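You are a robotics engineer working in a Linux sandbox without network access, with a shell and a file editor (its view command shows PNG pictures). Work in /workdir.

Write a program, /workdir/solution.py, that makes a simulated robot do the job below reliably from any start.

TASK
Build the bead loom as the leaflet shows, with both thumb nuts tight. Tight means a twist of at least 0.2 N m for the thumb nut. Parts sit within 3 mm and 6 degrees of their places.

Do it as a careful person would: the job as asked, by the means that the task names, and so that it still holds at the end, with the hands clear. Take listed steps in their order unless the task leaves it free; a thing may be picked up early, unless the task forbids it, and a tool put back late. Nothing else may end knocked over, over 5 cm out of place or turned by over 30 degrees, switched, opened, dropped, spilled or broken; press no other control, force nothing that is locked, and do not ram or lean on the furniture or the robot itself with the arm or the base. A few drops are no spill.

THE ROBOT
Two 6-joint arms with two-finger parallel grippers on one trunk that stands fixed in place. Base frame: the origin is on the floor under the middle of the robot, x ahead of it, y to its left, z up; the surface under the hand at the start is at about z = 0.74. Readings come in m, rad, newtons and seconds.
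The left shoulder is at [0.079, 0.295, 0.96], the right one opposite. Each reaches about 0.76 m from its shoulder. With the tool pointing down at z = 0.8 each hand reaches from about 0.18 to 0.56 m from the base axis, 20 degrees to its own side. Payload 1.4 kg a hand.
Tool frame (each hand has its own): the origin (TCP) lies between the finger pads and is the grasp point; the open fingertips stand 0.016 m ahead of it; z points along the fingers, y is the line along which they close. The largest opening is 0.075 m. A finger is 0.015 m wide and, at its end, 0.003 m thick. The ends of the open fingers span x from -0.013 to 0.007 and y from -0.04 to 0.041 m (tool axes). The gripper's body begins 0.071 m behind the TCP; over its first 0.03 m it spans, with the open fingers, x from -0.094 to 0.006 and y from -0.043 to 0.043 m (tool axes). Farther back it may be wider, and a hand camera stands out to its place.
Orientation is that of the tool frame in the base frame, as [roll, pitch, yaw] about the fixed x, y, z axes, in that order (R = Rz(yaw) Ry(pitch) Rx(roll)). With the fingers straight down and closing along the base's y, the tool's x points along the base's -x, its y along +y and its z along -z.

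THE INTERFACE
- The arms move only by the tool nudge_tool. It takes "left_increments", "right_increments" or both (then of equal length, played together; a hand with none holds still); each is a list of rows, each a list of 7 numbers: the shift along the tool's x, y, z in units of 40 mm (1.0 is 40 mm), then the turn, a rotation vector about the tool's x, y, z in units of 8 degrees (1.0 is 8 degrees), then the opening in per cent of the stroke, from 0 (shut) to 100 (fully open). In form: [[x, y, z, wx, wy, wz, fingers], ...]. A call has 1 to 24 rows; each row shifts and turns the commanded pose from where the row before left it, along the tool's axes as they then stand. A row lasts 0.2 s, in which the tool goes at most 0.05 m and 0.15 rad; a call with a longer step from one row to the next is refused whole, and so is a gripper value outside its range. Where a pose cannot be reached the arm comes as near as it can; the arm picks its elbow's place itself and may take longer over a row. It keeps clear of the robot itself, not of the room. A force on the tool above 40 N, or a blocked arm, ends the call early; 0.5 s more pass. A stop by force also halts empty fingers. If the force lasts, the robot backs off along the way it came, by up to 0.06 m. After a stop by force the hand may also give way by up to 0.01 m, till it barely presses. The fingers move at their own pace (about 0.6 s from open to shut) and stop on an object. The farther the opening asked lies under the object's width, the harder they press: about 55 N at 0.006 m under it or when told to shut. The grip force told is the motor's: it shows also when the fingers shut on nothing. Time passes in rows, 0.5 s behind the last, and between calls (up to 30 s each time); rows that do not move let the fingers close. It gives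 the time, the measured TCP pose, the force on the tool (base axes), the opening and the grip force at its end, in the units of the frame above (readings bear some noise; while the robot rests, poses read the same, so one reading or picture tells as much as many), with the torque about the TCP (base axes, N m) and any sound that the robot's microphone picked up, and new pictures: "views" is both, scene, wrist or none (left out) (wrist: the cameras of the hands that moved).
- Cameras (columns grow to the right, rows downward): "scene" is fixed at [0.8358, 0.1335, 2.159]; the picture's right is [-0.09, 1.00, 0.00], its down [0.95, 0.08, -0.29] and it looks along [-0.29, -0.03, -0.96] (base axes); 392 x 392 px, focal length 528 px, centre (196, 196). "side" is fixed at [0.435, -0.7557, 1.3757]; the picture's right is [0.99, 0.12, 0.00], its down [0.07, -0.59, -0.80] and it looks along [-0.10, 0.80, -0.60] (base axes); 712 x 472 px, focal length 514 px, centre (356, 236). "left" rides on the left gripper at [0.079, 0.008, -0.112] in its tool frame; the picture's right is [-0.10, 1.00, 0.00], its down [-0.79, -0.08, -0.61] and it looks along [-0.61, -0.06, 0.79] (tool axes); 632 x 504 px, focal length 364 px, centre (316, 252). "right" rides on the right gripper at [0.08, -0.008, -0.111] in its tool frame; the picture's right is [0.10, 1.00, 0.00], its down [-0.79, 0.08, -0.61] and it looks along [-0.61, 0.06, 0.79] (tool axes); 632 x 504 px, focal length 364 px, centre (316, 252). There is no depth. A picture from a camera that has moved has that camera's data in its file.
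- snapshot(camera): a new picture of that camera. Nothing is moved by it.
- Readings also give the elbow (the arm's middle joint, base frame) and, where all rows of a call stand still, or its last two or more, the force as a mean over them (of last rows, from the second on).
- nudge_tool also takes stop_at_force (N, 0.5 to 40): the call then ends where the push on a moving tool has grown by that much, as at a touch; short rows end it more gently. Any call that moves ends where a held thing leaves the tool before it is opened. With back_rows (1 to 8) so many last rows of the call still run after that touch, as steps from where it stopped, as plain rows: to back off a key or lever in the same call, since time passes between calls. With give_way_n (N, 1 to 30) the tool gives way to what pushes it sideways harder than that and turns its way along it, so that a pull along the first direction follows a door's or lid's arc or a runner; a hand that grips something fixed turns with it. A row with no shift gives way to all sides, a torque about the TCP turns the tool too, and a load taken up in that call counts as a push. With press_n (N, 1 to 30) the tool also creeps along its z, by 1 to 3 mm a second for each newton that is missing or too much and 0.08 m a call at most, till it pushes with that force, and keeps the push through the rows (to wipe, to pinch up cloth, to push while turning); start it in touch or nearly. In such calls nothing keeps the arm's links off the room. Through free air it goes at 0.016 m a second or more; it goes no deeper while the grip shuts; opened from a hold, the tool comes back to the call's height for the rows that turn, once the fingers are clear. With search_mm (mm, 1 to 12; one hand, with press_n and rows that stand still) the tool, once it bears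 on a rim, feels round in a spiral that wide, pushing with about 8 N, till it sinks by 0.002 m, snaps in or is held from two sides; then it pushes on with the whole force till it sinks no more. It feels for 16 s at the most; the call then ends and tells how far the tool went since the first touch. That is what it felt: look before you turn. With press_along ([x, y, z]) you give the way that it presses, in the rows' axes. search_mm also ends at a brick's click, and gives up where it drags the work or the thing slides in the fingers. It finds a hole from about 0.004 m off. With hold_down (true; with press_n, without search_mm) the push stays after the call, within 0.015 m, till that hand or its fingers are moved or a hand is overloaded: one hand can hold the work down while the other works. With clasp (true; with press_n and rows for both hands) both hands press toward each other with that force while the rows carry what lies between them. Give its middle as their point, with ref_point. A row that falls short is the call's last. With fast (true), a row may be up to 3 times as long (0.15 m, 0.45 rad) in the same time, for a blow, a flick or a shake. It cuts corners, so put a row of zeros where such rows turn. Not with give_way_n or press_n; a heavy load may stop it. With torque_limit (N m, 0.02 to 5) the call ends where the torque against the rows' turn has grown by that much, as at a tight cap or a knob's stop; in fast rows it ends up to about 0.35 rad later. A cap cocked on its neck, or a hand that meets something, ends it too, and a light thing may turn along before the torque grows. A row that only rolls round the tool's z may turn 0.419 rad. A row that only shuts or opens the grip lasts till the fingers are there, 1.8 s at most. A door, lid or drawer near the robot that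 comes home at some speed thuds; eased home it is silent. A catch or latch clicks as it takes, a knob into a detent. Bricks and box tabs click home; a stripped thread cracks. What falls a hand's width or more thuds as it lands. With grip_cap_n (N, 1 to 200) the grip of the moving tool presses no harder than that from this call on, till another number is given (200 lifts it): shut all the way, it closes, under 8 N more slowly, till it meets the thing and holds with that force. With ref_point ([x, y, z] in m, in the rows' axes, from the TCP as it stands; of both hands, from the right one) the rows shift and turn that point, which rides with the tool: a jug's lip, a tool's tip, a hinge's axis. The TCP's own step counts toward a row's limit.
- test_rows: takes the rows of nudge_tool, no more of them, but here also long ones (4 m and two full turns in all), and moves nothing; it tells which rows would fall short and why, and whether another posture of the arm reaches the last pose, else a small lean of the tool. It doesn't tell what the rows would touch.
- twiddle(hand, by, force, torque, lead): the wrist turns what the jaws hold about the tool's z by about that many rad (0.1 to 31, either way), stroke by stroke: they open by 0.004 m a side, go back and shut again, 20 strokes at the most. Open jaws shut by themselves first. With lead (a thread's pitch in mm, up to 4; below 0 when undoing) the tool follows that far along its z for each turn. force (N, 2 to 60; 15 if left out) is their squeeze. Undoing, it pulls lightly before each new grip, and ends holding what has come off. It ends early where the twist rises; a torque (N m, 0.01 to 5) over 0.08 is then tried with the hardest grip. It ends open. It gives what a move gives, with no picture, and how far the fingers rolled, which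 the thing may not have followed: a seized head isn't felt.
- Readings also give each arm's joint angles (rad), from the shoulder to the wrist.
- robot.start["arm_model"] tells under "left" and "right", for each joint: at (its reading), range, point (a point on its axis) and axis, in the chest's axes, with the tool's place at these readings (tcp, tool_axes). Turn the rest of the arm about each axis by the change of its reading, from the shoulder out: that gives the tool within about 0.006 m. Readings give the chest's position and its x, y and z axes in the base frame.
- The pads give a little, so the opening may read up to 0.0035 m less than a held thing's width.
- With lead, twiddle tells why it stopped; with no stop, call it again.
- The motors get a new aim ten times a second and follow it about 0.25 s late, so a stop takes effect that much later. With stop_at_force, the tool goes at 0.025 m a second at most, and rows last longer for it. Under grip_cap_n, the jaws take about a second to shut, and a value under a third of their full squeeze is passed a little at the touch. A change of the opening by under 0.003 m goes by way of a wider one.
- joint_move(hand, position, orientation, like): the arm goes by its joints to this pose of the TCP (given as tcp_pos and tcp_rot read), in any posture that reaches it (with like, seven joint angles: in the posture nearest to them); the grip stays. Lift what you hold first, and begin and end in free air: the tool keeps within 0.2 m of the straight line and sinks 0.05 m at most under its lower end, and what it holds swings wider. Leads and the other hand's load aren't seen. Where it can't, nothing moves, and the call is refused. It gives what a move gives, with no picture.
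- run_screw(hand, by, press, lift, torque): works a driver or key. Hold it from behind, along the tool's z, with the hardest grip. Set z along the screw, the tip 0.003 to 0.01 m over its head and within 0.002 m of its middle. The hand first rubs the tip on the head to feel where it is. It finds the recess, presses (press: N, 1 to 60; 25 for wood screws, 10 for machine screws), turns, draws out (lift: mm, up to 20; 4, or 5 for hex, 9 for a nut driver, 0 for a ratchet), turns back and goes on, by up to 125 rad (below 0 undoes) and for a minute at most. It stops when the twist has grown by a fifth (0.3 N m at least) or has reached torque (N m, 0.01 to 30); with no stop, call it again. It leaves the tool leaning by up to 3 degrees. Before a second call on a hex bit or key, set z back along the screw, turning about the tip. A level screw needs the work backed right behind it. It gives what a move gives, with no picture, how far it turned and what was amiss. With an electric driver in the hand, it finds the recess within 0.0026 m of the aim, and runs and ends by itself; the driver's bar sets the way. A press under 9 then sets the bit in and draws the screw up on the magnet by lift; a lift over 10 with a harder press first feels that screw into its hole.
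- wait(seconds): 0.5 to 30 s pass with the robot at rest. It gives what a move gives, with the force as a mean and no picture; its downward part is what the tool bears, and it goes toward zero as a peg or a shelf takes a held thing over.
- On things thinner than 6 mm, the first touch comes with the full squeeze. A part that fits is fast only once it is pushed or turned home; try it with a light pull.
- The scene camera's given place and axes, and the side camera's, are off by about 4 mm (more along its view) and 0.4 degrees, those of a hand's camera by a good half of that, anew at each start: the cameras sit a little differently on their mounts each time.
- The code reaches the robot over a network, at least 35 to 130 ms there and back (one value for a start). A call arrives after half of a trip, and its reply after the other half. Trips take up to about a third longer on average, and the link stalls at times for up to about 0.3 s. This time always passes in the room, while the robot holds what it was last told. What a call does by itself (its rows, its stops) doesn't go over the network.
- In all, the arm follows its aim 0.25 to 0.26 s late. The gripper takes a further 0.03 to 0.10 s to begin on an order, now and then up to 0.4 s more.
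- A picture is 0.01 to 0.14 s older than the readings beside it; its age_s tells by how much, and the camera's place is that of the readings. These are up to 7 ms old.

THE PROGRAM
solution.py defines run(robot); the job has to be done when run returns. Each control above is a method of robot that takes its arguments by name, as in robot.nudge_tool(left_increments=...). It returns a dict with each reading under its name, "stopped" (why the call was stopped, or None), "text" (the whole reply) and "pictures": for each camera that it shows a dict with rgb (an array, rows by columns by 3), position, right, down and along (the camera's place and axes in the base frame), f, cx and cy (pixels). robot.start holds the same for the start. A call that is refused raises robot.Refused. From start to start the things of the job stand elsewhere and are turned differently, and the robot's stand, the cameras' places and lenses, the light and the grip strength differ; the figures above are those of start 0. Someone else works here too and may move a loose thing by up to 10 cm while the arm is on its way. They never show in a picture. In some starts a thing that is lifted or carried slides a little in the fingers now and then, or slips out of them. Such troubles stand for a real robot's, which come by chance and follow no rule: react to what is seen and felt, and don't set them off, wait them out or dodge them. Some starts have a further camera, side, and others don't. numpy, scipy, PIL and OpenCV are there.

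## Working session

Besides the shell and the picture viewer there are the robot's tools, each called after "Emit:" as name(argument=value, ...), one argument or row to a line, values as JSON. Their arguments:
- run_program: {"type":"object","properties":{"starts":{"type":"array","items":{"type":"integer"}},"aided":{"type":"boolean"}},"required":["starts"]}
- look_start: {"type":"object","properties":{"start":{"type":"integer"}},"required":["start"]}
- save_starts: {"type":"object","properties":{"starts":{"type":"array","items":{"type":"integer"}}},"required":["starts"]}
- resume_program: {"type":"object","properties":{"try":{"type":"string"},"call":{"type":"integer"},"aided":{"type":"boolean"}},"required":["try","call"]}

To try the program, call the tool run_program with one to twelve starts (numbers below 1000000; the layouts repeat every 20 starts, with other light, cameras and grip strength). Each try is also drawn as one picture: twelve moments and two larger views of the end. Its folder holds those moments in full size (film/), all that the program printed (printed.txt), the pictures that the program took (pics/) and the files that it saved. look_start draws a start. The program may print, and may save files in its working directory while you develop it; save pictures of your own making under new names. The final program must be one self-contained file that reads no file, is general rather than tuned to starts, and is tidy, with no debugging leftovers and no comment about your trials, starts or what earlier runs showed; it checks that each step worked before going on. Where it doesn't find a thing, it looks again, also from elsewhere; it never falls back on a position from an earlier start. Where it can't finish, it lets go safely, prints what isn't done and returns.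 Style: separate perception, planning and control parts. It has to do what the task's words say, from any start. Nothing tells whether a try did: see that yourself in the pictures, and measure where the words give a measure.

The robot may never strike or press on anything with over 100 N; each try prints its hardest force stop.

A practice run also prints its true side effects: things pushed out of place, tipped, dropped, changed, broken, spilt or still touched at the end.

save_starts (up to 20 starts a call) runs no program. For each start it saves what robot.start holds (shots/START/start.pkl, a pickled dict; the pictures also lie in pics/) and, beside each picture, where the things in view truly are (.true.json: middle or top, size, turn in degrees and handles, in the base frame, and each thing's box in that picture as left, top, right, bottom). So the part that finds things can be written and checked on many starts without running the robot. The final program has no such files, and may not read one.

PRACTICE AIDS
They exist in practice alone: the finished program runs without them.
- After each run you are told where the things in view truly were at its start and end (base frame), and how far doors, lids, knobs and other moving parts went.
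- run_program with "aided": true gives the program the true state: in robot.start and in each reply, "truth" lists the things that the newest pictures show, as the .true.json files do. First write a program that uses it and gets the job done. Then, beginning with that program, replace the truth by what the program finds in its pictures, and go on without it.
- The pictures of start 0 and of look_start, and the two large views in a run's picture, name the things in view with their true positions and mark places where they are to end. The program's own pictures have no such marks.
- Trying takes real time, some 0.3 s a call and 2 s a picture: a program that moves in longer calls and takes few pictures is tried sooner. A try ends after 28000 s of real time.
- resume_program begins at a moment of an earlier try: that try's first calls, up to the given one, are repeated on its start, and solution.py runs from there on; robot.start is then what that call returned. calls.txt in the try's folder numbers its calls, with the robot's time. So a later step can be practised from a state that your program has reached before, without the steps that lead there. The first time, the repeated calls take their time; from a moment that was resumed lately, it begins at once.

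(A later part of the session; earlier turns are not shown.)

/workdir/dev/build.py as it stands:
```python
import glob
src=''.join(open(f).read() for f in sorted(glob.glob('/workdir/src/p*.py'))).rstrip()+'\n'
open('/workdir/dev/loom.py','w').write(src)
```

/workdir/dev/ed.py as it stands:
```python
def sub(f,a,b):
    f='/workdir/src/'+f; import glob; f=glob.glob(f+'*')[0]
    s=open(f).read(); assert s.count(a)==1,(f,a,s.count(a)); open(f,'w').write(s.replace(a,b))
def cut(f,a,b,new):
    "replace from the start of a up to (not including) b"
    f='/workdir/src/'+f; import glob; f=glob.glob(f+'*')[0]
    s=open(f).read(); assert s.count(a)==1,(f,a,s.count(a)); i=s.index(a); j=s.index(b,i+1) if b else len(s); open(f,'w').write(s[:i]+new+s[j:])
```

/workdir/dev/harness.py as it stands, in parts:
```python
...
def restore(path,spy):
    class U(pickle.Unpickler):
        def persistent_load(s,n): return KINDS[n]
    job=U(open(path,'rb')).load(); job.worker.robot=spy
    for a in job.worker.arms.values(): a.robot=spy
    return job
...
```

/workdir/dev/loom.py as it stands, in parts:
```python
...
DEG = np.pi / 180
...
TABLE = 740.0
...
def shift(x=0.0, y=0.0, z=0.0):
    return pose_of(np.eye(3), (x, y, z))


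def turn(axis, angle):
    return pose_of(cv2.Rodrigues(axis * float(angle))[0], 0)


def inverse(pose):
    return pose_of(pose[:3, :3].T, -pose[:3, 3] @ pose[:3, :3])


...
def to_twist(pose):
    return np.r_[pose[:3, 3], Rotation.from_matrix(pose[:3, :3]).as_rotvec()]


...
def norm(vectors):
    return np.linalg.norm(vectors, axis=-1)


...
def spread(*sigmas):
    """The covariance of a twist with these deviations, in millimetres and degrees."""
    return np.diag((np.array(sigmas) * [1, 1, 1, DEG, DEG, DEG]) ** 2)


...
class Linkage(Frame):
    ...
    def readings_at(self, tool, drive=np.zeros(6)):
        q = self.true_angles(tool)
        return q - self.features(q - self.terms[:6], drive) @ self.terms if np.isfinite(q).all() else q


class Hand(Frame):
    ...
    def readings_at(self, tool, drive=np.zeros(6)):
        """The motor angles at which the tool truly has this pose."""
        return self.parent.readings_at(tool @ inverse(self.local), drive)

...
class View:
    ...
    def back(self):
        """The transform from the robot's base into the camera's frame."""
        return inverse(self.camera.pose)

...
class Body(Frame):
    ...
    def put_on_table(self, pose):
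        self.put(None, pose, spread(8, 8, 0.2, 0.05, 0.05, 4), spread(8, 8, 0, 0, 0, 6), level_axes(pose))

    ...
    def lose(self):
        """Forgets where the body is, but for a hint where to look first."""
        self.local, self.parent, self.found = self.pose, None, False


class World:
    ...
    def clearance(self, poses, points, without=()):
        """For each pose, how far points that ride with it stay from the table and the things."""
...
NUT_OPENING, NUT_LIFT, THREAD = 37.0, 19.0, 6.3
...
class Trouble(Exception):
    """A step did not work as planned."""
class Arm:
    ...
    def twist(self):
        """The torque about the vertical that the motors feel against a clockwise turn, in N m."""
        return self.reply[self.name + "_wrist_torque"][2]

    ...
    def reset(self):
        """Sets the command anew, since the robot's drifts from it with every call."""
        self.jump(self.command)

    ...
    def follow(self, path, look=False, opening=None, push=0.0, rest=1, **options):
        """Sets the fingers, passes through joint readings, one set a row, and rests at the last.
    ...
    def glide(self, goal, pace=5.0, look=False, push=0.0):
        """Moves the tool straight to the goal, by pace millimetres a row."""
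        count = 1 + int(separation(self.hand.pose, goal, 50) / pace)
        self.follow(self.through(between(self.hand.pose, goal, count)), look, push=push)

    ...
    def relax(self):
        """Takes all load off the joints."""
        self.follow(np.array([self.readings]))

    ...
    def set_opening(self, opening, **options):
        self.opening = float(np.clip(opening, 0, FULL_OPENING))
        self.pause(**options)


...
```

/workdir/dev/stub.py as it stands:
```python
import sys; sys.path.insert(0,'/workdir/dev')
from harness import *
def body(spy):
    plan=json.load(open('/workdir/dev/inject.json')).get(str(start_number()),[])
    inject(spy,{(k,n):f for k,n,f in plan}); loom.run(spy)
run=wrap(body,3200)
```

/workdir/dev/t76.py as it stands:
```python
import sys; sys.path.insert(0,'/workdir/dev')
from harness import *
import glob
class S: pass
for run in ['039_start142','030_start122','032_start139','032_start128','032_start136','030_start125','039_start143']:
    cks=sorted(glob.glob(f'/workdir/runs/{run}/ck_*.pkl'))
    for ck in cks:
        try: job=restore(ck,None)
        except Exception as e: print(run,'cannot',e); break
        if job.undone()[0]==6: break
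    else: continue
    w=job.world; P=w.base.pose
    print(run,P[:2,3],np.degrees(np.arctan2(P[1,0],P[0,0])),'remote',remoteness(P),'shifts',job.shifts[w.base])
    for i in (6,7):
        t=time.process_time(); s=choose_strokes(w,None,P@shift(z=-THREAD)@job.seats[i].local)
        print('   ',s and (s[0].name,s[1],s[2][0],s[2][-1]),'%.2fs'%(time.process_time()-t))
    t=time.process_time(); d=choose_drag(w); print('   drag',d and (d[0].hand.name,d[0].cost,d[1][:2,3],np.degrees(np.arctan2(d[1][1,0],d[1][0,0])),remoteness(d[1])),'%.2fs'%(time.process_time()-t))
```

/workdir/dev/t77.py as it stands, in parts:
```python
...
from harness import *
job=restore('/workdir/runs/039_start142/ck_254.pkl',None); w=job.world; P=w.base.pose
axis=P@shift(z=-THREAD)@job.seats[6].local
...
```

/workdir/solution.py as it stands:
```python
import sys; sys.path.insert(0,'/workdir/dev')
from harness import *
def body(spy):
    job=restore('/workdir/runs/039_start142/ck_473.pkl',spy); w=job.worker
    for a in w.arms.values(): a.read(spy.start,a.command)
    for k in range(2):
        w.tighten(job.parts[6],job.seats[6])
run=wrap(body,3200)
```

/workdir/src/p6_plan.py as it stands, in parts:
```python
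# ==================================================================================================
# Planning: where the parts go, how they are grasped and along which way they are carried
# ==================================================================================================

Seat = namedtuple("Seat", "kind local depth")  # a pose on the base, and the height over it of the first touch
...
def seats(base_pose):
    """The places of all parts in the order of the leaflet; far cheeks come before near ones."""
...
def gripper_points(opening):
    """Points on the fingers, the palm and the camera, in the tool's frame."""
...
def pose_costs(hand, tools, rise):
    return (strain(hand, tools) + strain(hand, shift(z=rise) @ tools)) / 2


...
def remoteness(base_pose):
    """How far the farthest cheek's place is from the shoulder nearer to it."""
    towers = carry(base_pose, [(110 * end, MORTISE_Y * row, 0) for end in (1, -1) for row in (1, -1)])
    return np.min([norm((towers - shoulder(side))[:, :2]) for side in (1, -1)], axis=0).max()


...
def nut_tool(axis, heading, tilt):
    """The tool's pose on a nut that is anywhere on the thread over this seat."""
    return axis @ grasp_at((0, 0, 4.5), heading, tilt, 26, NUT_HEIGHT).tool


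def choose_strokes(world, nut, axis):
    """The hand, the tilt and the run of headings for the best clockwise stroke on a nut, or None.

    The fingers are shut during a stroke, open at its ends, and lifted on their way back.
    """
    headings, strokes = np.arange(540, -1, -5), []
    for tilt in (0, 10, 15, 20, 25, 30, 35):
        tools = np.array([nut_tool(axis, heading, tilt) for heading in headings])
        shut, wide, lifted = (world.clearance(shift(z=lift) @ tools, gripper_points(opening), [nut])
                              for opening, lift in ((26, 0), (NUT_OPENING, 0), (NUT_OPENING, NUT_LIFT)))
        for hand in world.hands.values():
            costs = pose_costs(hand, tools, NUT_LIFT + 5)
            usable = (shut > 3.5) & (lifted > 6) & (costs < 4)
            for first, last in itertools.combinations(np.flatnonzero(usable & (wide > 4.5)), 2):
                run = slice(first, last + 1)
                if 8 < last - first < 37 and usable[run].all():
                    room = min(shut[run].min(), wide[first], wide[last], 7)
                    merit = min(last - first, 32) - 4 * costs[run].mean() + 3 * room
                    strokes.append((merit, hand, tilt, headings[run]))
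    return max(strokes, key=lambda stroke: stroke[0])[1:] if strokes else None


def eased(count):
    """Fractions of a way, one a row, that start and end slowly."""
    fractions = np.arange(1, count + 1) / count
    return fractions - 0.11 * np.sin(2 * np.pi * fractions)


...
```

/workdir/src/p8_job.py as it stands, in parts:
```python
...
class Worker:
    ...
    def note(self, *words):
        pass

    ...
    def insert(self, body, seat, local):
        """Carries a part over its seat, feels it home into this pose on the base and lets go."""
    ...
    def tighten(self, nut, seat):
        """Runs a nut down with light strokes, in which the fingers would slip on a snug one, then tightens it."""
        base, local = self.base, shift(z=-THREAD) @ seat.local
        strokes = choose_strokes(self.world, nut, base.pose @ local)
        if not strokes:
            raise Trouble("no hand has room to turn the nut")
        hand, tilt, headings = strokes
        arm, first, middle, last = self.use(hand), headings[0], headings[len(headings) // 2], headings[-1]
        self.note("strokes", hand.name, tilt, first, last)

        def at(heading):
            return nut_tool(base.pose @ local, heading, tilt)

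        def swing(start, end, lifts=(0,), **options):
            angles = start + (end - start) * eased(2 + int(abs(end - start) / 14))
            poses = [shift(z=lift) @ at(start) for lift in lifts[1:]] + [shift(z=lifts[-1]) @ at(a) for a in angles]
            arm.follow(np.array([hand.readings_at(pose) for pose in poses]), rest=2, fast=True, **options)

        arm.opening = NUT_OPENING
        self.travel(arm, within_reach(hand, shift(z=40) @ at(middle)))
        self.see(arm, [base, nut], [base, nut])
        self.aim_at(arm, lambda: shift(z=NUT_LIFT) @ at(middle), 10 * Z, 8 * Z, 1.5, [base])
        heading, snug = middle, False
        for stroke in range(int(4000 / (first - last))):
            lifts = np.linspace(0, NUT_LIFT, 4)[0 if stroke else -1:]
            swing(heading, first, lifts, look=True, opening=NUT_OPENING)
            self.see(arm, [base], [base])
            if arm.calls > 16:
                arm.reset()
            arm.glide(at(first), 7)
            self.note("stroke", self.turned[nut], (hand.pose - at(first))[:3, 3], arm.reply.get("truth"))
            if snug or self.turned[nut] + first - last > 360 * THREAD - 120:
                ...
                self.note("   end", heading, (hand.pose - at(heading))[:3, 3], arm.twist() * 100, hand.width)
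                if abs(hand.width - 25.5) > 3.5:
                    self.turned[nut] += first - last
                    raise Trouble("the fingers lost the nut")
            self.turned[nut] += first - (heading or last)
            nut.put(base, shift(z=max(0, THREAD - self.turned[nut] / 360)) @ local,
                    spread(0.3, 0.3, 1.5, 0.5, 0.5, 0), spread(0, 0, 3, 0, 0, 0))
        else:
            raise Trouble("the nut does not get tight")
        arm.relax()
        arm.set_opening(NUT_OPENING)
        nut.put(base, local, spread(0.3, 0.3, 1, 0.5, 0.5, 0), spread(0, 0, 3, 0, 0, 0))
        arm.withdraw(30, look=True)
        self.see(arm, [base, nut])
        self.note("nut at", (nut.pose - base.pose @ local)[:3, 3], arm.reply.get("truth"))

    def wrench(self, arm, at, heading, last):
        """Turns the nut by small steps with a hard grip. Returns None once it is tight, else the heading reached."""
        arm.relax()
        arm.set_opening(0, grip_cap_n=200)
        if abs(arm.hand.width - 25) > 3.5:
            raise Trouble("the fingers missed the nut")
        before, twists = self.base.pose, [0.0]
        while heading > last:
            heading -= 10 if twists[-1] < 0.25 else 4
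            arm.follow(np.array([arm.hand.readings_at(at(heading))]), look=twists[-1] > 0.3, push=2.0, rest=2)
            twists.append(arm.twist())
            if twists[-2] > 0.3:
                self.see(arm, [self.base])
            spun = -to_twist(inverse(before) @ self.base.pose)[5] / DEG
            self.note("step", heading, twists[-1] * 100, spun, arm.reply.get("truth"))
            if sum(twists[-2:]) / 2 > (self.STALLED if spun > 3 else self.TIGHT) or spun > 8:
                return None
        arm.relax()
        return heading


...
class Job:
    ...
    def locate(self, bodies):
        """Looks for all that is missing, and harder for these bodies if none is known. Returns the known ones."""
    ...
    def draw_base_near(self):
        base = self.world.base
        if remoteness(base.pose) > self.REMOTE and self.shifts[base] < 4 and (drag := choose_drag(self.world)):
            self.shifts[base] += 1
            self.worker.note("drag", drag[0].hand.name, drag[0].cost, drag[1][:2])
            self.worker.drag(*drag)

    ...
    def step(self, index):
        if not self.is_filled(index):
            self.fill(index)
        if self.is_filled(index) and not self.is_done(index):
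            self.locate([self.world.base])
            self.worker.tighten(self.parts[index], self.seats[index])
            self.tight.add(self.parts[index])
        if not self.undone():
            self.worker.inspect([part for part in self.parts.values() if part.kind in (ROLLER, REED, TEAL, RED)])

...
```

View /workdir/runs/040_start142/film.png

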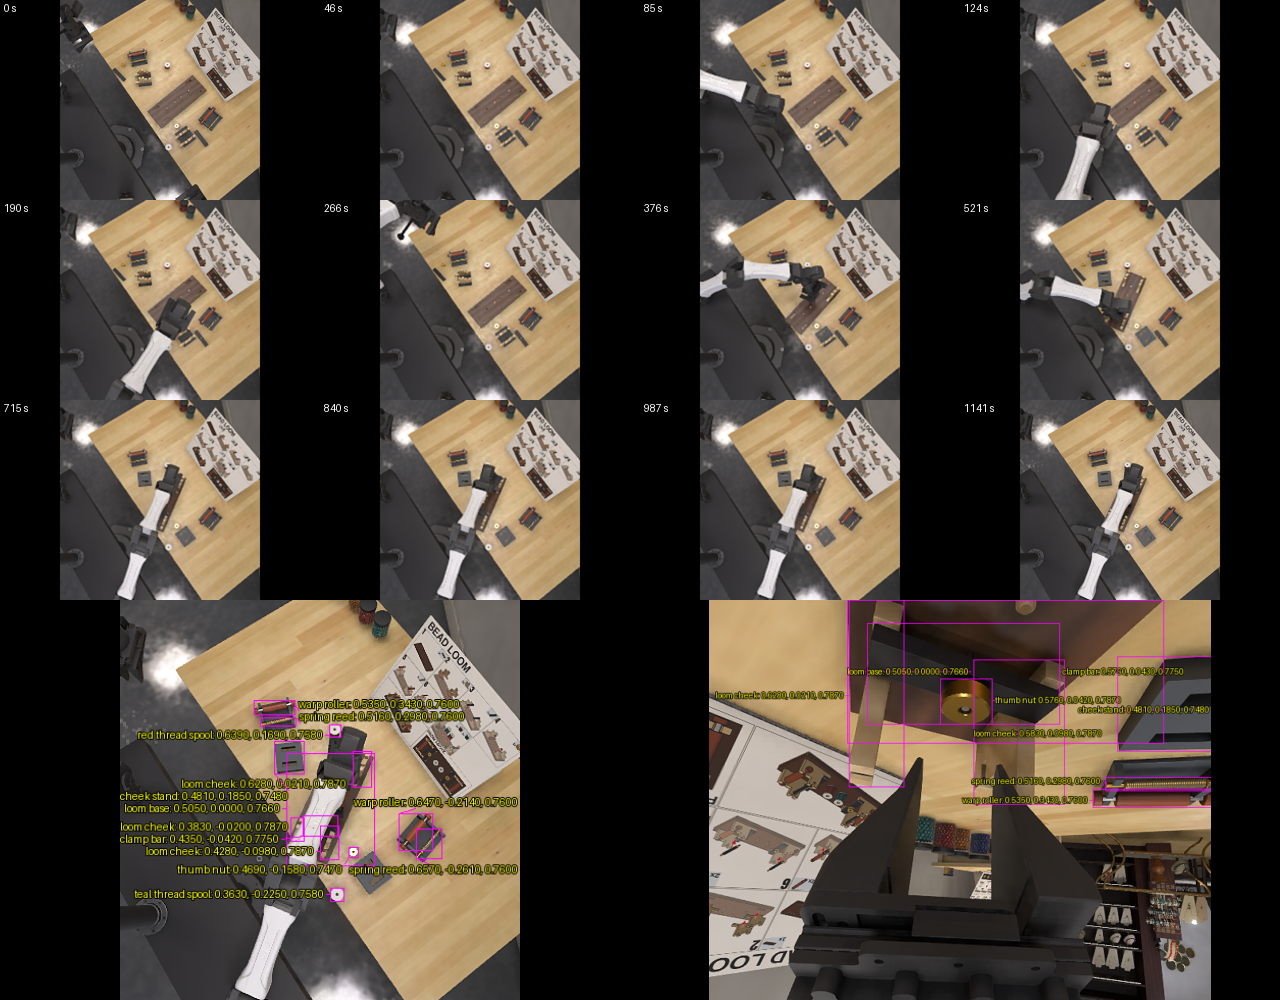

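```bash
cd /workdir/dev && cat > e76.py <<'EOF'
from ed import *
cut('p6','def choose_strokes','def eased','''def choose_strokes(world, nut, axis, slack):
    """The hand, the tilt and the run of headings for the best clockwise stroke on a nut, or None.

    The fingers are shut during a stroke, open at its ends, and lifted on their way back.
    With slack, they may come nearer to other things and the arm may stretch farther.
    """
    headings, strokes = np.arange(540, -1, -5), []
    for tilt in (0, 10, 15, 20, 25, 30, 35, 40, 45, 50):
        tools = np.array([nut_tool(axis, heading, tilt) for heading in headings])
        shut, wide, lifted = (world.clearance(shift(z=lift) @ tools, gripper_points(opening), [nut]) + slack
                              for opening, lift in ((26, 0), (NUT_OPENING, 0), (NUT_OPENING, NUT_LIFT)))
        for hand in world.hands.values():
            costs = pose_costs(hand, tools, NUT_LIFT + 5)
            usable = (shut > 3.5) & (lifted > 6) & (costs < 4 + 2 * slack)
            for first, last in itertools.combinations(np.flatnonzero(usable & (wide > 4.5)), 2):
                run = slice(first, last + 1)
                if 8 - slack < last - first < 37 and usable[run].all():
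                    room = min(shut[run].min(), wide[first], wide[last], 7)
                    merit = min(last - first, 32) - 4 * costs[run].mean() + 3 * room
                    strokes.append((merit, hand, tilt, headings[run]))
    return max(strokes, key=lambda stroke: stroke[0])[1:] if strokes else None


''')
sub('p8','''        strokes = choose_strokes(self.world, nut, base.pose @ local)
''','''        strokes = choose_strokes(self.world, nut, base.pose @ local, 0)
        strokes = strokes or choose_strokes(self.world, nut, base.pose @ local, 2)
''')
EOF
python e76.py && cd .. && python dev/build.py && sed -i 's/@job.seats\[i\].local)$/@job.seats[i].local,0)/' dev/t76.py && python dev/t76.py | grep -v drag
```

```text
039_start142 [486.   10.8] 31.693435036329113 remote 606.510108841612 shifts 2
    ('right', 45, np.int64(395), np.int64(325)) 1.28s
    ('right', 20, np.int64(265), np.int64(105)) 1.27s
030_start122 [497.5   9.2] 39.56552814505053 remote 607.2797765991838 shifts 2
    ('right', 45, np.int64(395), np.int64(325)) 1.23s
    ('right', 20, np.int64(260), np.int64(100)) 1.27s
032_start139 [547.  -33.6] -64.51993063007309 remote 604.4134193167423 shifts 0
    ('left', 20, np.int64(290), np.int64(140)) 1.26s
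    ('right', 25, np.int64(490), np.int64(405)) 1.31s
032_start128 [518.7  26. ] 90.75988492747281 remote 549.6776139124973 shifts 0
    ('left', 20, np.int64(320), np.int64(160)) 1.38s
    ('right', 25, np.int64(150), np.int64(75)) 1.42s
032_start136 [518.1  68.4] 95.53748846729833 remote 577.0347298941662 shifts 0
    ('left', 20, np.int64(320), np.int64(160)) 1.42s
    ('right', 25, np.int64(150), np.int64(75)) 1.34s
030_start125 [526.8  22.2] 95.5267151317711 remote 565.4788209623283 shifts 0
    ('left', 20, np.int64(320), np.int64(160)) 1.37s
    ('right', 20, np.int64(520), np.int64(420)) 1.41s
039_start143 [519.   43.6] 90.11456921433845 remote 555.7850576924617 shifts 0
    ('left', 20, np.int64(320), np.int64(160)) 1.36s
    ('right', 20, np.int64(540), np.int64(420)) 1.39s
```

Emit:
resume_program(
  try="039_start142",
  call=473,
  aided=true,
)

```text
start 142: the program ran to its end; ended at 1186 s after 27 calls; force stops 0; side effects: none; picture: runs/041_start142/film.png
truly, at the start (base frame, m): loom base middle [0.56, -0.043, 0.766], turned 5.0 degrees; loom cheek middle [0.485, 0.21, 0.785], turned -28.0 degrees; loom cheek middle [0.462, 0.168, 0.785], turned -28.0 degrees; warp roller middle [0.535, 0.343, 0.76], turned -113.0 degrees; spring reed middle [0.516, 0.298, 0.76], turned -113.0 degrees; clamp bar middle [0.37, 0.298, 0.745], turned 8.0 degrees; teal thread spool middle [0.363, -0.225, 0.758], turned 133.0 degrees; loom cheek middle [0.466, -0.208, 0.785], turned 0.0 degrees; loom cheek middle [0.466, -0.256, 0.785], turned 0.0 degrees; warp roller middle [0.647, -0.214, 0.76], turned -77.0 degrees; spring reed middle [0.657, -0.261, 0.76], turned -77.0 degrees; clamp bar middle [0.542, -0.292, 0.745], turned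 1.0 degrees; red thread spool middle [0.639, 0.169, 0.758], turned 124.0 degrees; thumb nut middle [0.426, 0.339, 0.747], turned 163.0 degrees; thumb nut middle [0.469, -0.158, 0.747], turned 91.0 degrees; roller rest middle [0.526, 0.321, 0.751], turned -113.0 degrees
truly, at the end (base frame, m): loom base middle [0.504, 0.001, 0.766], turned 30.0 degrees; loom cheek middle [0.382, -0.018, 0.787], turned -150.0 degrees; loom cheek middle [0.583, 0.098, 0.787], turned 30.0 degrees; warp roller middle [0.535, 0.343, 0.76], turned -113.0 degrees; spring reed middle [0.516, 0.298, 0.76], turned -113.0 degrees; clamp bar middle [0.576, 0.042, 0.775], turned 28.0 degrees; teal thread spool middle [0.363, -0.225, 0.758], turned 133.0 degrees; loom cheek middle [0.627, 0.02, 0.787], turned 30.0 degrees; loom cheek middle [0.426, -0.096, 0.787], turned -150.0 degrees; warp roller middle [0.647, -0.214, 0.76], turned -77.0 degrees; spring reed middle [0.657, -0.261, 0.76], turned -77.0 degrees; clamp bar middle [0.433, -0.04, 0.775], turned -150.0 degrees; red thread spool middle [0.639, 0.169, 0.758], turned 124.0 degrees; thumb nut middle [0.576, 0.042, 0.787], turned 76.0 degrees; thumb nut middle [0.469, -0.158, 0.747], turned 91.0 degrees; cheek stand middle [0.481, 0.185, 0.748], turned -29.0 degrees
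```

```bash
cd /workdir && grep -v "   see" runs/041_start142/log.txt | cut -c1-170
```

```text
[0 0s] strokes right 45 395 325
[4 1150s] aim [-0.  -0.9 -1.7] 0.25
[6 1154s] stroke 2269 [-0.5  0.1  0.8] [('base', [0.505, 0.0, 0.766], 31.0), (' nut', [0.576, 0.042, 0.787], 79.0)]
[9 1158s] step 385 77.00 -0.00 [('base', [0.504, 0.001, 0.766], 30.0), (' nut', [0.575, 0.042, 0.787], 79.0)]
[10 1159s] step 381 72.00 -0.00 [('base', [0.504, 0.001, 0.766], 30.0), (' nut', [0.575, 0.042, 0.787], 78.0)]
[13 1163s] nut at [ 0.2 -0.1 -0. ] [('base', [0.505, 0.001, 0.766], 30.0), (' nut', [0.576, 0.042, 0.787], 78.0)]
[13 1163s] strokes right 45 395 325
[17 1171s] aim [-2.1  2.5  0.3] 0.45
[18 1173s] aim [0.6 1.3 1.4] 0.34
[20 1177s] stroke 2269 [ 0.2 -2.1 -0.2] [('base', [0.505, 0.001, 0.766], 30.0), (' nut', [0.576, 0.042, 0.787], 78.0)]
[23 1181s] step 385 82.00 -0.00 [('base', [0.504, 0.001, 0.766], 30.0), (' nut', [0.575, 0.042, 0.787], 77.0)]
[24 1182s] step 381 77.00 0.00 [('base', [0.504, 0.001, 0.766], 30.0), (' nut', [0.575, 0.042, 0.787], 77.0)]
[27 1186s] nut at [ 0.2 -0.1 -0. ] [('base', [0.504, 0.001, 0.766], 30.0), (' nut', [0.576, 0.042, 0.787], 76.0)]
[27 1186s] cpu 4.35
```

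```bash
cd /workdir/dev && cat > e77.py <<'EOF'
from ed import *
cut('p8','''        heading, snug = middle, False
''','''        else:
            raise Trouble("the nut does not get tight")''','''        heading, snug, twists = middle, False, [0.0, 0.0]
        for stroke in range(int(4000 / (first - last))):
            start = middle if twists[-1] > self.TIGHT else first
            lifts = np.linspace(0, NUT_LIFT, 4)[0 if stroke else -1:]
            swing(heading, start, lifts, look=True, opening=NUT_OPENING)
            self.see(arm, [base], [base])
            if arm.calls > 16:
                arm.reset()
            arm.glide(at(start), 7)
            self.note("stroke", self.turned[nut], (hand.pose - at(start))[:3, 3], arm.reply.get("truth"))
            if snug or self.turned[nut] + start - last > 360 * THREAD - 120:
                heading = self.wrench(arm, at, start, last, twists)
                snug = twists[-1] > self.STALLED
                if heading is None:
                    break
            else:
                try:
                    swing(start, last, opening=0, grip_cap_n=8)
                    snug = arm.twist() > 0.15
                except Trouble:
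                    snug = True
                heading = min(headings, key=lambda angle: norm(to_twist(inverse(at(angle)) @ hand.pose)[3:]))
                self.note("   end", heading, (hand.pose - at(heading))[:3, 3], arm.twist() * 100, hand.width)
                if abs(hand.width - 25.5) > 3.5:
                    self.turned[nut] += start - last
                    raise Trouble("the fingers lost the nut")
            self.turned[nut] += start - heading
            nut.put(base, shift(z=max(0, THREAD - self.turned[nut] / 360)) @ local,
                    spread(0.3, 0.3, 1.5, 0.5, 0.5, 0), spread(0, 0, 3, 0, 0, 0))
''')
cut('p8','    def wrench(','''

# ==================================================================================================
# The job''','''    def wrench(self, arm, at, heading, last, twists):
        """Turns the nut by small steps with a hard grip, and adds the twist of each step to those felt so far.

        Returns None once it is tight, else the heading reached. A sudden rise may come from the hand meeting
        something, so it only ends the stroke, and the next grip has to bear it out.
        """
        arm.relax()
        arm.set_opening(0, grip_cap_n=200)
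        if abs(arm.hand.width - 25) > 3.5:
            raise Trouble("the fingers missed the nut")
        before, step = self.base.pose, 10
        while heading > last:
            heading -= step
            arm.follow(np.array([arm.hand.readings_at(at(heading))]), look=twists[-1] > 0.3, push=2.0, rest=2)
            twists.append(arm.twist())
            step = 10 if twists[-1] < 0.25 else 4
            if twists[-2] > 0.3:
                self.see(arm, [self.base])
            spun = -to_twist(inverse(before) @ self.base.pose)[5] / DEG
            self.note("step", heading, twists[-1] * 100, spun, arm.reply.get("truth"))
            if sum(twists[-2:]) / 2 > (self.STALLED if spun > 3 else self.TIGHT) or spun > 8:
                if twists[-3] > 0.3:
                    return None
                break
        arm.relax()
        return heading
''')
EOF
python e77.py && cd .. && sed -n '/    def tighten/,/^# The job/p' src/p8*.py | tail -62
```

```text
            if arm.calls > 16:
                arm.reset()
            arm.glide(at(start), 7)
            self.note("stroke", self.turned[nut], (hand.pose - at(start))[:3, 3], arm.reply.get("truth"))
            if snug or self.turned[nut] + start - last > 360 * THREAD - 120:
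                heading = self.wrench(arm, at, start, last, twists)
                snug = twists[-1] > self.STALLED
                if heading is None:
                    break
            else:
                try:
                    swing(start, last, opening=0, grip_cap_n=8)
                    snug = arm.twist() > 0.15
                except Trouble:
                    snug = True
                heading = min(headings, key=lambda angle: norm(to_twist(inverse(at(angle)) @ hand.pose)[3:]))
                self.note("   end", heading, (hand.pose - at(heading))[:3, 3], arm.twist() * 100, hand.width)
                if abs(hand.width - 25.5) > 3.5:
                    self.turned[nut] += start - last
                    raise Trouble("the fingers lost the nut")
            self.turned[nut] += start - heading
            nut.put(base, shift(z=max(0, THREAD - self.turned[nut] / 360)) @ local,
                    spread(0.3, 0.3, 1.5, 0.5, 0.5, 0), spread(0, 0, 3, 0, 0, 0))
        else:
            raise Trouble("the nut does not get tight")
        arm.relax()
        arm.set_opening(NUT_OPENING)
        nut.put(base, local, spread(0.3, 0.3, 1, 0.5, 0.5, 0), spread(0, 0, 3, 0, 0, 0))
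        arm.withdraw(30, look=True)
        self.see(arm, [base, nut])
        self.note("nut at", (nut.pose - base.pose @ local)[:3, 3], arm.reply.get("truth"))

    def wrench(self, arm, at, heading, last, twists):
        """Turns the nut by small steps with a hard grip, and adds the twist of each step to those felt so far.

        Returns None once it is tight, else the heading reached. A sudden rise may come from the hand meeting
        something, so it only ends the stroke, and the next grip has to bear it out.
        """
        arm.relax()
        arm.set_opening(0, grip_cap_n=200)
        if abs(arm.hand.width - 25) > 3.5:
            raise Trouble("the fingers missed the nut")
        before, step = self.base.pose, 10
        while heading > last:
            heading -= step
            arm.follow(np.array([arm.hand.readings_at(at(heading))]), look=twists[-1] > 0.3, push=2.0, rest=2)
            twists.append(arm.twist())
            step = 10 if twists[-1] < 0.25 else 4
            if twists[-2] > 0.3:
                self.see(arm, [self.base])
            spun = -to_twist(inverse(before) @ self.base.pose)[5] / DEG
            self.note("step", heading, twists[-1] * 100, spun, arm.reply.get("truth"))
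            if sum(twists[-2:]) / 2 > (self.STALLED if spun > 3 else self.TIGHT) or spun > 8:
                if twists[-3] > 0.3:
                    return None
                break
        arm.relax()
        return heading


# ==================================================================================================
# The job
```

```bash
cd /workdir/dev && cat > e78.py <<'EOF'
from ed import *
sub('p8','''            if sum(twists[-2:]) / 2 > (self.STALLED if spun > 3 else self.TIGHT) or spun > 8:
                if twists[-3] > 0.3:
                    return None
                break
''','''            firm = sum(twists[-2:]) / 2 > (self.STALLED if spun > 3 else self.TIGHT)
            if firm and twists[-3] > 0.3 or spun > 8:
                return None
            if firm:
                break
''')
EOF
python e78.py && cd .. && python dev/build.py && cat > dev/t78.py <<'EOF'
import sys; sys.path.insert(0,'/workdir/dev')
from harness import *
job=restore('/workdir/runs/039_start142/ck_254.pkl',None); w=job.world
for b in w.bodies:
    if b is not w.base and b.parent is not w.base and b.known: b.lose()
rng=np.random.default_rng(int(sys.argv[1])); n=0
while n<45:
    x,y,a=rng.uniform(420,600),rng.uniform(-150,150),rng.uniform(0,180)
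    P=shift(x,y,TABLE)@turn(Z,a*DEG)
    if not 560<remoteness(P)<660: continue
    n+=1; w.base.put_on_table(P); out=[]
    for i in (6,7):
        ax=P@shift(z=-THREAD)@job.seats[i].local
        s=choose_strokes(w,None,ax,0); k=''
        if not s: s=choose_strokes(w,None,ax,2); k='*'
        out.append(s and '%s%s %2d %3d'%(k,s[0].name[0],s[1],s[2][0]-s[2][-1]))
    print('%3d | %3d %4d %3d |'%(remoteness(P),x,y,a),*out)
EOF
(python dev/t78.py 1 > /tmp/a.txt & python dev/t78.py 2 > /tmp/b.txt; wait); cat /tmp/a.txt /tmp/b.txt | sort | pr -2 -t -w 110
```

```text
561 | 485  -15	66 | l 25 115 r 20 160		       615 | 533  140 122 | l 20 160 l 45  55
561 | 508  141	51 | l 25 135 l 20 160		       618 | 511    3 135 | l 20 160 l 45  50
562 | 489  142 106 | l 20 160 l 25 130		       620 | 522 -102 171 | r 20 160 r 45  65
565 | 473  128 141 | l 20 160 l 30  80		       620 | 559    8 110 | l 25  75 r 35  55
566 | 467  -60 146 | l 20 160 r 25 160		       621 | 518  -63  18 | r 45  70 r 20 160
567 | 493  142 108 | l 20 160 l 25 120		       622 | 526  -71 151 | r 20 160 r 40  45
571 | 489 -144	14 | r 30  80 r 20 160		       622 | 581  -23 106 | l 35  55 r 35  55
572 | 469 -101 174 | r 20 160 r 25 130		       623 | 555   22 111 | l 20 105 r 35  55
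574 | 484 -123	27 | r 30  80 r 20 160		       624 | 525  101 130 | l 20 160 l 45  60
574 | 511   85	53 | l 25 110 r 20 160		       625 | 529   91 113 | l 20 160 l 45  45
575 | 538  129	63 | l 25 105 l 20 120		       626 | 521   81  11 | l 45  50 l 20 160
577 | 511  139	40 | l 25 105 l 20 160		       626 | 575  112  84 | l 30  65 *r 35  40
579 | 550   46	77 | l 30  65 r 25  75		       629 | 531 -102  46 | r 45  70 r 20 160
581 | 504   26 112 | l 20 160 r 25 120		       630 | 544 -117  18 | r 45  70 r 20 160
581 | 532   58	93 | l 20 145 r 30  65		       631 | 545 -111  67 | r 45  50 r 20 160
583 | 447    3	25 | r 45  70 r 20 160		       634 | 544  -96  71 | r 45  45 r 20 160
584 | 453  -32	41 | r 30  80 r 20 160		       634 | 572 -112 132 | r 20 125 *r 45  40
585 | 454   -7	32 | r 35  70 r 20 160		       634 | 589  -76 115 | r 35  45 *r 35  35
585 | 498  117 110 | l 20 160 r 35  60		       635 | 512   28 155 | l 20 160 l 45  65
586 | 470   -4 176 | l 20 160 r 45  60		       638 | 516  -14 172 | r 20 160 r 45  45
588 | 458   41 144 | l 20 160 l 40  80		       638 | 530  -64 163 | r 20 160 r 45  50
589 | 489   87 108 | l 20 160 r 30  65		       639 | 527  -71  47 | r 45  65 r 20 160
589 | 501 -109	72 | r 25 115 r 20 160		       639 | 536  -84 169 | r 20 160 r 45  55
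591 | 512  135	25 | l 45  60 l 20 160		       640 | 552  114  20 | l 45  45 l 20 160
593 | 490  -93	62 | r 25 105 r 20 160		       640 | 591 -103  93 | *r 45  35 r 30  65
593 | 502  119 150 | l 20 160 l 40  80		       642 | 563   34  50 | None r 25 140
594 | 481    6	38 | r 45  70 r 20 160		       643 | 561  -92 144 | r 20 160 *r 40  35
594 | 514 -147	26 | r 35  70 r 20 160		       644 | 569 -131 148 | r 20 160 *r 40  40
595 | 568  -27	98 | l 35  55 r 30  65		       648 | 568 -131  16 | r 45  70 r 20 160
596 | 481   13	35 | r 45  70 r 20 160		       648 | 593   67  97 | l 30  65 *r 40  50
597 | 485   78	 4 | l 45  65 l 20 160		       649 | 531    1 168 | l 20 160 *r 45  35
599 | 484   59	15 | l 45  55 l 20 160		       652 | 549  -67  24 | r 45  70 r 20 160
600 | 488    1	 3 | r 45  60 l 20 160		       652 | 569    0 124 | l 25 120 None
602 | 489  -16 144 | l 20 160 r 25  90		       653 | 548  -78  13 | r 45  65 r 20 160
602 | 497   55	28 | l 45  45 l 20 160		       654 | 568  115 118 | l 20 160 *l 45  35
603 | 554 -137 125 | r 20 170 r 25  90		       654 | 575   69 108 | l 25  75 *r 40  40
606 | 511  117 139 | l 20 160 l 45  70		       654 | 580  136  30 | *l 45  35 l 20 140
607 | 471   -3 160 | l 20 160 l 45  65		       654 | 590  -56  76 | *r 45  35 r 25  75
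607 | 475  -31 169 | r 20 160 r 40  65		       655 | 538   18  27 | *l 45  35 r 20 160
609 | 507  -86	23 | r 40  80 r 20 160		       655 | 593 -104  86 | *r 45  35 r 25  75
610 | 549  100	50 | *l 45  35 l 20 115		       655 | 595  -46 120 | *r 35  40 None
610 | 551  122	48 | *l 40  35 l 20 130		       657 | 568 -116  10 | r 45  65 r 20 160
610 | 572   43	73 | l 35  45 r 30  60		       657 | 572  131	4 | l 45  45 l 20 160
611 | 544  117	43 | *l 40  35 l 20 150		       658 | 567 -114 174 | r 20 160 r 45  55
613 | 520   64	34 | *l 40  35 r 20 160		       659 | 593 -145 142 | r 20 160 *r 45  40
```

```bash
cd /workdir/dev && cat > e79.py <<'EOF'
from ed import *
sub('p8','''            self.locate([self.world.base])
            self.worker.tighten(''','''            self.locate([self.world.base])
            self.draw_base_near()
            self.worker.tighten(''')
EOF
python e79.py && cd .. && python dev/build.py && cp dev/stub.py solution.py
```

```text
(no output)
```

Emit:
run_program(
  starts=[162,182,159,148],
  aided=true,
)

```text
start 162: the program ran to its end; ended at 501 s after 196 calls; force stops 0; side effects: none; picture: runs/042_start162/film.png
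truly, at the start (base frame, m): loom base middle [0.56, -0.043, 0.766], turned 5.0 degrees; loom cheek middle [0.485, 0.21, 0.785], turned -28.0 degrees; loom cheek middle [0.462, 0.168, 0.785], turned -28.0 degrees; warp roller middle [0.535, 0.343, 0.76], turned -113.0 degrees; spring reed middle [0.516, 0.298, 0.76], turned -113.0 degrees; clamp bar middle [0.37, 0.298, 0.745], turned 8.0 degrees; teal thread spool middle [0.363, -0.225, 0.758], turned 133.0 degrees; loom cheek middle [0.466, -0.208, 0.785], turned 0.0 degrees; loom cheek middle [0.466, -0.256, 0.785], turned 0.0 degrees; warp roller middle [0.647, -0.214, 0.76], turned -77.0 degrees; spring reed middle [0.657, -0.261, 0.76], turned -77.0 degrees; clamp bar middle [0.542, -0.292, 0.745], turned 1.0 degrees; red thread spool middle [0.639, 0.169, 0.758], turned 124.0 degrees; thumb nut middle [0.426, 0.339, 0.747], turned 163.0 degrees; thumb nut middle [0.469, -0.158, 0.747], turned 91.0 degrees; roller rest middle [0.526, 0.321, 0.751], turned -113.0 degrees
truly, at the end (base frame, m): loom base middle [0.49, -0.011, 0.765], turned 8.0 degrees; loom cheek middle [0.382, -0.072, 0.786], turned -172.0 degrees; loom cheek middle [0.369, 0.017, 0.786], turned -172.0 degrees; warp roller middle [0.535, 0.343, 0.76], turned -113.0 degrees; spring reed middle [0.516, 0.298, 0.76], turned -113.0 degrees; clamp bar middle [0.37, 0.298, 0.745], turned 8.0 degrees; teal thread spool middle [0.363, -0.225, 0.758], turned 133.0 degrees; loom cheek middle [0.611, -0.039, 0.787], turned 8.0 degrees; loom cheek middle [0.598, 0.05, 0.787], turned 8.0 degrees; warp roller middle [0.647, -0.214, 0.76], turned -77.0 degrees; spring reed middle [0.657, -0.261, 0.76], turned -77.0 degrees; clamp bar middle [0.542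, -0.292, 0.745], turned 1.0 degrees; red thread spool middle [0.639, 0.169, 0.758], turned 124.0 degrees; thumb nut middle [0.426, 0.339, 0.747], turned 163.0 degrees; thumb nut middle [0.469, -0.158, 0.747], turned 91.0 degrees; roller rest middle [0.526, 0.321, 0.751], turned -113.0 degrees
Setback: stopped in row 5 (right hand): the held thing left the tool; the commanded pose is now the measured one.
Setback: stopped in row 5 (right hand): the held thing left the tool; the commanded pose is now the measured one.
Setback: stopped in row 16 (left hand): the held thing left the tool; the commanded pose is now the measured one.
Setback: the bar cannot be brought to its place.
Setback: the bar cannot be brought to its place.
Setback: the bar cannot be brought to its place.
Setback: the bar cannot be brought to its place.
Setback: the bar cannot be brought to its place.
Setback: the bar cannot be brought to its place.
Setback: the bar cannot be brought to its place.
Setback: the bar cannot be brought to its place.
Setback: the bar cannot be brought to its place.
Setback: the bar cannot be brought to its place.
Setback: the bar cannot be brought to its place.
Setback: the bar cannot be brought to its place.
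Not done: bar, bar, nut, nut, roller, roller, reed, reed, teal spool, red spool

start 182: the program ran to its end; ended at 1458 s after 639 calls; force stops 0; side effects: none; picture: runs/042_start182/film.png
truly, at the start (base frame, m): loom base middle [0.56, -0.043, 0.766], turned 5.0 degrees; loom cheek middle [0.485, 0.21, 0.785], turned -28.0 degrees; loom cheek middle [0.462, 0.168, 0.785], turned -28.0 degrees; warp roller middle [0.535, 0.343, 0.76], turned -113.0 degrees; spring reed middle [0.516, 0.298, 0.76], turned -113.0 degrees; clamp bar middle [0.37, 0.298, 0.745], turned 8.0 degrees; teal thread spool middle [0.363, -0.225, 0.758], turned 133.0 degrees; loom cheek middle [0.466, -0.208, 0.785], turned 0.0 degrees; loom cheek middle [0.466, -0.256, 0.785], turned 0.0 degrees; warp roller middle [0.647, -0.214, 0.76], turned -77.0 degrees; spring reed middle [0.657, -0.261, 0.76], turned -77.0 degrees; clamp bar middle [0.542, -0.292, 0.745], turned 1.0 degrees; red thread spool middle [0.639, 0.169, 0.758], turned 124.0 degrees; thumb nut middle [0.426, 0.339, 0.747], turned 163.0 degrees; thumb nut middle [0.469, -0.158, 0.747], turned 91.0 degrees; roller rest middle [0.526, 0.321, 0.751], turned -113.0 degrees
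truly, at the end (base frame, m): loom base middle [0.488, -0.004, 0.766], turned 29.0 degrees; loom cheek middle [0.365, -0.02, 0.787], turned -151.0 degrees; loom cheek middle [0.568, 0.092, 0.787], turned 29.0 degrees; warp roller middle [0.615, 0.068, 0.792], turned -151.0 degrees; spring reed middle [0.584, 0.049, 0.819], turned -151.0 degrees; clamp bar middle [0.56, 0.037, 0.775], turned 27.0 degrees; teal thread spool middle [0.509, 0.009, 0.776], turned -168.0 degrees; loom cheek middle [0.611, 0.013, 0.787], turned 29.0 degrees; loom cheek middle [0.408, -0.099, 0.787], turned -151.0 degrees; warp roller middle [0.361, -0.075, 0.792], turned -151.0 degrees; spring reed middle [0.391, -0.056, 0.819], turned 29.0 degrees; clamp bar middle [0.416, -0.043, 0.775], turned 30.0 degrees; red thread spool middle [0.467, -0.015, 0.776], turned 123.0 degrees; thumb nut middle [0.559, 0.036, 0.787], turned 109.0 degrees; thumb nut middle [0.416, -0.043, 0.787], turned 129.0 degrees; roller rest middle [0.526, 0.32, 0.751], turned -113.0 degrees
Setback: stopped in row 5 (left hand): the held thing left the tool; the commanded pose is now the measured one.
Setback: stopped in row 8 (left hand): the held thing left the tool; the commanded pose is now the measured one.
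Setback: stopped in row 10 (right hand): the held thing left the tool; the commanded pose is now the measured one.
The loom is built and both nuts are tight.

start 159: the program ran to its end; ended at 1294 s after 555 calls; force stops 0; side effects: none; picture: runs/042_start159/film.png
truly, at the start (base frame, m): loom base middle [0.546, -0.033, 0.766], turned 115.0 degrees; loom cheek middle [0.4, 0.243, 0.785], turned -9.0 degrees; loom cheek middle [0.393, 0.196, 0.785], turned -9.0 degrees; warp roller middle [0.567, 0.277, 0.76], turned -95.0 degrees; spring reed middle [0.562, 0.229, 0.76], turned -95.0 degrees; clamp bar middle [0.6, 0.412, 0.745], turned 43.0 degrees; teal thread spool middle [0.36, -0.147, 0.758], turned -103.0 degrees; loom cheek middle [0.412, -0.272, 0.785], turned 1.0 degrees; loom cheek middle [0.413, -0.32, 0.785], turned 1.0 degrees; warp roller middle [0.638, -0.274, 0.76], turned -71.0 degrees; spring reed middle [0.655, -0.32, 0.76], turned -71.0 degrees; clamp bar middle [0.447, -0.449, 0.745], turned 99.0 degrees; red thread spool middle [0.494, 0.401, 0.758], turned 37.0 degrees; thumb nut middle [0.372, -0.048, 0.747], turned 123.0 degrees; thumb nut middle [0.461, -0.396, 0.747], turned -38.0 degrees; cheek stand middle [0.405, 0.218, 0.748], turned -9.0 degrees
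truly, at the end (base frame, m): loom base middle [0.543, -0.032, 0.766], turned 115.0 degrees; loom cheek middle [0.534, 0.092, 0.787], turned 115.0 degrees; loom cheek middle [0.633, -0.118, 0.787], turned -65.0 degrees; warp roller middle [0.482, 0.1, 0.792], turned -65.0 degrees; spring reed middle [0.496, 0.067, 0.819], turned -65.0 degrees; clamp bar middle [0.509, 0.041, 0.775], turned 113.0 degrees; teal thread spool middle [0.534, -0.01, 0.776], turned -93.0 degrees; loom cheek middle [0.552, -0.156, 0.787], turned -65.0 degrees; loom cheek middle [0.453, 0.053, 0.787], turned 115.0 degrees; warp roller middle [0.604, -0.165, 0.792], turned -65.0 degrees; spring reed middle [0.589, -0.132, 0.819], turned -65.0 degrees; clamp bar middle [0.579, -0.107, 0.775], turned 115.0 degrees; red thread spool middle [0.554, -0.054, 0.776], turned 3.0 degrees; thumb nut middle [0.508, 0.042, 0.787], turned 51.0 degrees; thumb nut middle [0.579, -0.106, 0.787], turned -51.0 degrees; cheek stand middle [0.422, -0.296, 0.748], turned 1.0 degrees
Setback: the nut is not where it was.
Setback: stopped in row 1 (left hand): the held thing left the tool; the commanded pose is now the measured one.
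The loom is built and both nuts are tight.

start 148: the program ran to its end; ended at 1200 s after 516 calls; force stops 0; side effects: none; picture: runs/042_start148/film.png
truly, at the start (base frame, m): loom base middle [0.522, 0.033, 0.766], turned -89.0 degrees; loom cheek middle [0.422, 0.355, 0.785], turned -10.0 degrees; loom cheek middle [0.414, 0.308, 0.785], turned -10.0 degrees; warp roller middle [0.602, 0.322, 0.76], turned -122.0 degrees; spring reed middle [0.577, 0.281, 0.76], turned -122.0 degrees; clamp bar middle [0.342, 0.223, 0.745], turned -168.0 degrees; teal thread spool middle [0.542, -0.39, 0.758], turned 79.0 degrees; loom cheek middle [0.401, -0.215, 0.785], turned 25.0 degrees; loom cheek middle [0.421, -0.258, 0.785], turned 25.0 degrees; warp roller middle [0.605, -0.227, 0.76], turned -103.0 degrees; spring reed middle [0.594, -0.274, 0.76], turned -103.0 degrees; clamp bar middle [0.389, -0.342, 0.745], turned 95.0 degrees; red thread spool middle [0.539, 0.416, 0.758], turned 125.0 degrees; thumb nut middle [0.415, 0.207, 0.747], turned 99.0 degrees; thumb nut middle [0.395, 0.124, 0.747], turned -121.0 degrees; cheek stand middle [0.427, 0.33, 0.748], turned -10.0 degrees
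truly, at the end (base frame, m): loom base middle [0.516, 0.034, 0.766], turned -89.0 degrees; loom cheek middle [0.469, 0.149, 0.787], turned 91.0 degrees; loom cheek middle [0.563, -0.081, 0.787], turned -89.0 degrees; warp roller middle [0.513, 0.18, 0.792], turned -89.0 degrees; spring reed middle [0.514, 0.144, 0.819], turned -89.0 degrees; clamp bar middle [0.515, 0.116, 0.775], turned -90.0 degrees; teal thread spool middle [0.515, 0.058, 0.776], turned 126.0 degrees; loom cheek middle [0.559, 0.151, 0.787], turned 91.0 degrees; loom cheek middle [0.473, -0.083, 0.787], turned -89.0 degrees; warp roller middle [0.517, -0.112, 0.792], turned -89.0 degrees; spring reed middle [0.518, -0.075, 0.819], turned -89.0 degrees; clamp bar middle [0.517, -0.048, 0.775], turned 90.0 degrees; red thread spool middle [0.517, 0.01, 0.776], turned 66.0 degrees; thumb nut middle [0.515, 0.116, 0.787], turned 48.0 degrees; thumb nut middle [0.518, -0.048, 0.787], turned 158.0 degrees; cheek stand middle [0.427, 0.33, 0.748], turned -10.0 degrees
The loom is built and both nuts are tight.
```

```bash
cd /workdir && grep -v "   see\|\] aim\|\] at \|wiggle" runs/042_start162/log.txt | cut -c1-190 | sed -n '14,75p'
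```

```text
 [  0.3   1.    0.  -39.3]]
[29 87s] found base [545.3 -44.4 740. ] 8.12
[29 87s] dragged [ 4.6 -5.9 -0.2  0.  -0.  -1.9] [('base', [0.545, -0.047, 0.766], 8.0)]
[30 90s] found base [525.3 -43.3 740. ] 13.73
[30 90s] dragged [ 4.5 -5.9 -0.1  0.   0.  -1.5] [('base', [0.525, -0.047, 0.766], 13.0)]
[33 94s] plan cheek right 3.12 8 12
[42 114s] in hand [-2.4  0.2 -1.6  0.6  1.8  0.1] 11.40
[54 144s] seated [-0.3  0.1 -0.1 -0.   0.   0.8]
[54 144s] done 0
[54 144s] drag right 4.08 [[  0.7   0.7  -0.  504.8]
 [ -0.7   0.7  -0.  -24.2]]
[65 166s] found base [522.3 -41.7 740. ] 0.06
[65 166s] dragged [ 2.6 -6.4 -0.6 -0.1  0.1 11.1] [('base', [0.523, -0.049, 0.766], 9.0)]
[66 167s] !! nudge_tool | stopped in row 5 (right hand): the held thing left the tool; the commanded pose is now the measured one
[67 168s] TROUBLE stopped in row 5 (right hand): the held thing left the tool; the commanded pose is now the measured one
[70 172s] drag right 3.12 [[  0.8   0.6   0.  502.2]
 [ -0.6   0.8  -0.  -25.8]]
[78 188s] found base [503.7 -36.  740. ] 0.90
[78 188s] dragged [-6.2  5.6  0.   0.   0.   4. ] [('base', [0.504, -0.038, 0.766], 2.0)]
[79 190s] found base [503.7 -36.2 740. ] -12.06
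[79 190s] dragged [-2.8 -4.  -0.2 -0.  -0.  13. ] [('base', [0.503, -0.041, 0.765], -2.0)]
[80 192s] !! nudge_tool | stopped in row 5 (right hand): the held thing left the tool; the commanded pose is now the measured one
[81 193s] TROUBLE stopped in row 5 (right hand): the held thing left the tool; the commanded pose is now the measured one
[84 197s] drag left 10.96 [[  0.7  -0.7  -0.  502.9]
 [  0.7   0.7   0.   20.8]]
[95 226s] found base [491.  -29.9 740. ] 9.04
[95 226s] dragged [-5.  -1.9  0.2 -0.   0.  -3.2] [('base', [0.491, -0.032, 0.765], 8.0)]
[96 230s] found base [488.1 -23.3 740. ] 19.10
[96 230s] dragged [-13.7  -7.1   0.1   0.    0.  -10.8] [('base', [0.489, -0.025, 0.765], 13.0)]
[97 234s] !! nudge_tool | stopped in row 16 (left hand): the held thing left the tool; the commanded pose is now the measured one
[98 234s] TROUBLE stopped in row 16 (left hand): the held thing left the tool; the commanded pose is now the measured one
[101 239s] plan cheek right 3.38 8 12
[110 261s] in hand [-2.2  0.1 -0.6  0.3  1.9  0.2] 11.60
[121 286s] seated [-0.2  0.1 -0.1  0.1  0.1  0.7]
[121 286s] done 1
[121 286s] plan cheek left 0.55 8 30
[131 310s] in hand [ 0.5 -0.1  0.8  0.2 -0.3 -0.2] 29.00
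[143 335s] seated [-0.3  0.   0.   0.4 -0.   0.1]
[143 335s] done 2
[143 335s] plan cheek left 0.35 8 30
[153 356s] in hand [-0.3 -0.5 -0.7 -0.1  0.3 -0.1] 28.90
[164 381s] seated [-0.  -0.   0.   0.2  0.1  0.1]
[164 381s] done 3
[164 381s] LOST bar [ 541.2 -290.3  739.9]
[164 381s] TROUBLE the bar cannot be brought to its place
[171 399s] found bar [ 541.2 -290.1  740. ] 90.43
[171 399s] LOST bar [369.3 300.2 740. ]
[171 399s] TROUBLE the bar cannot be brought to its place
[173 408s] found bar [368.4 301.6 740. ] 97.58
[173 408s] LOST bar [ 541.2 -290.1  740. ]
[173 408s] TROUBLE the bar cannot be brought to its place
[175 417s] found bar [ 541.4 -290.1  740. ] 90.43
[175 417s] LOST bar [368.6 301.7 740. ]
[175 417s] TROUBLE the bar cannot be brought to its place
[177 427s] found bar [368.3 301.6 740. ] 97.76
[177 427s] LOST bar [ 541.3 -290.1  740. ]
[177 427s] TROUBLE the bar cannot be brought to its place
[180 437s] found bar [ 541.4 -290.1  740. ] 90.47
[180 437s] LOST bar [368.5 301.6 740. ]
[180 437s] TROUBLE the bar cannot be brought to its place
[183 447s] found bar [368.2 301.8 740. ] 97.67
[183 447s] LOST bar [ 541.4 -290.1  740. ]
```

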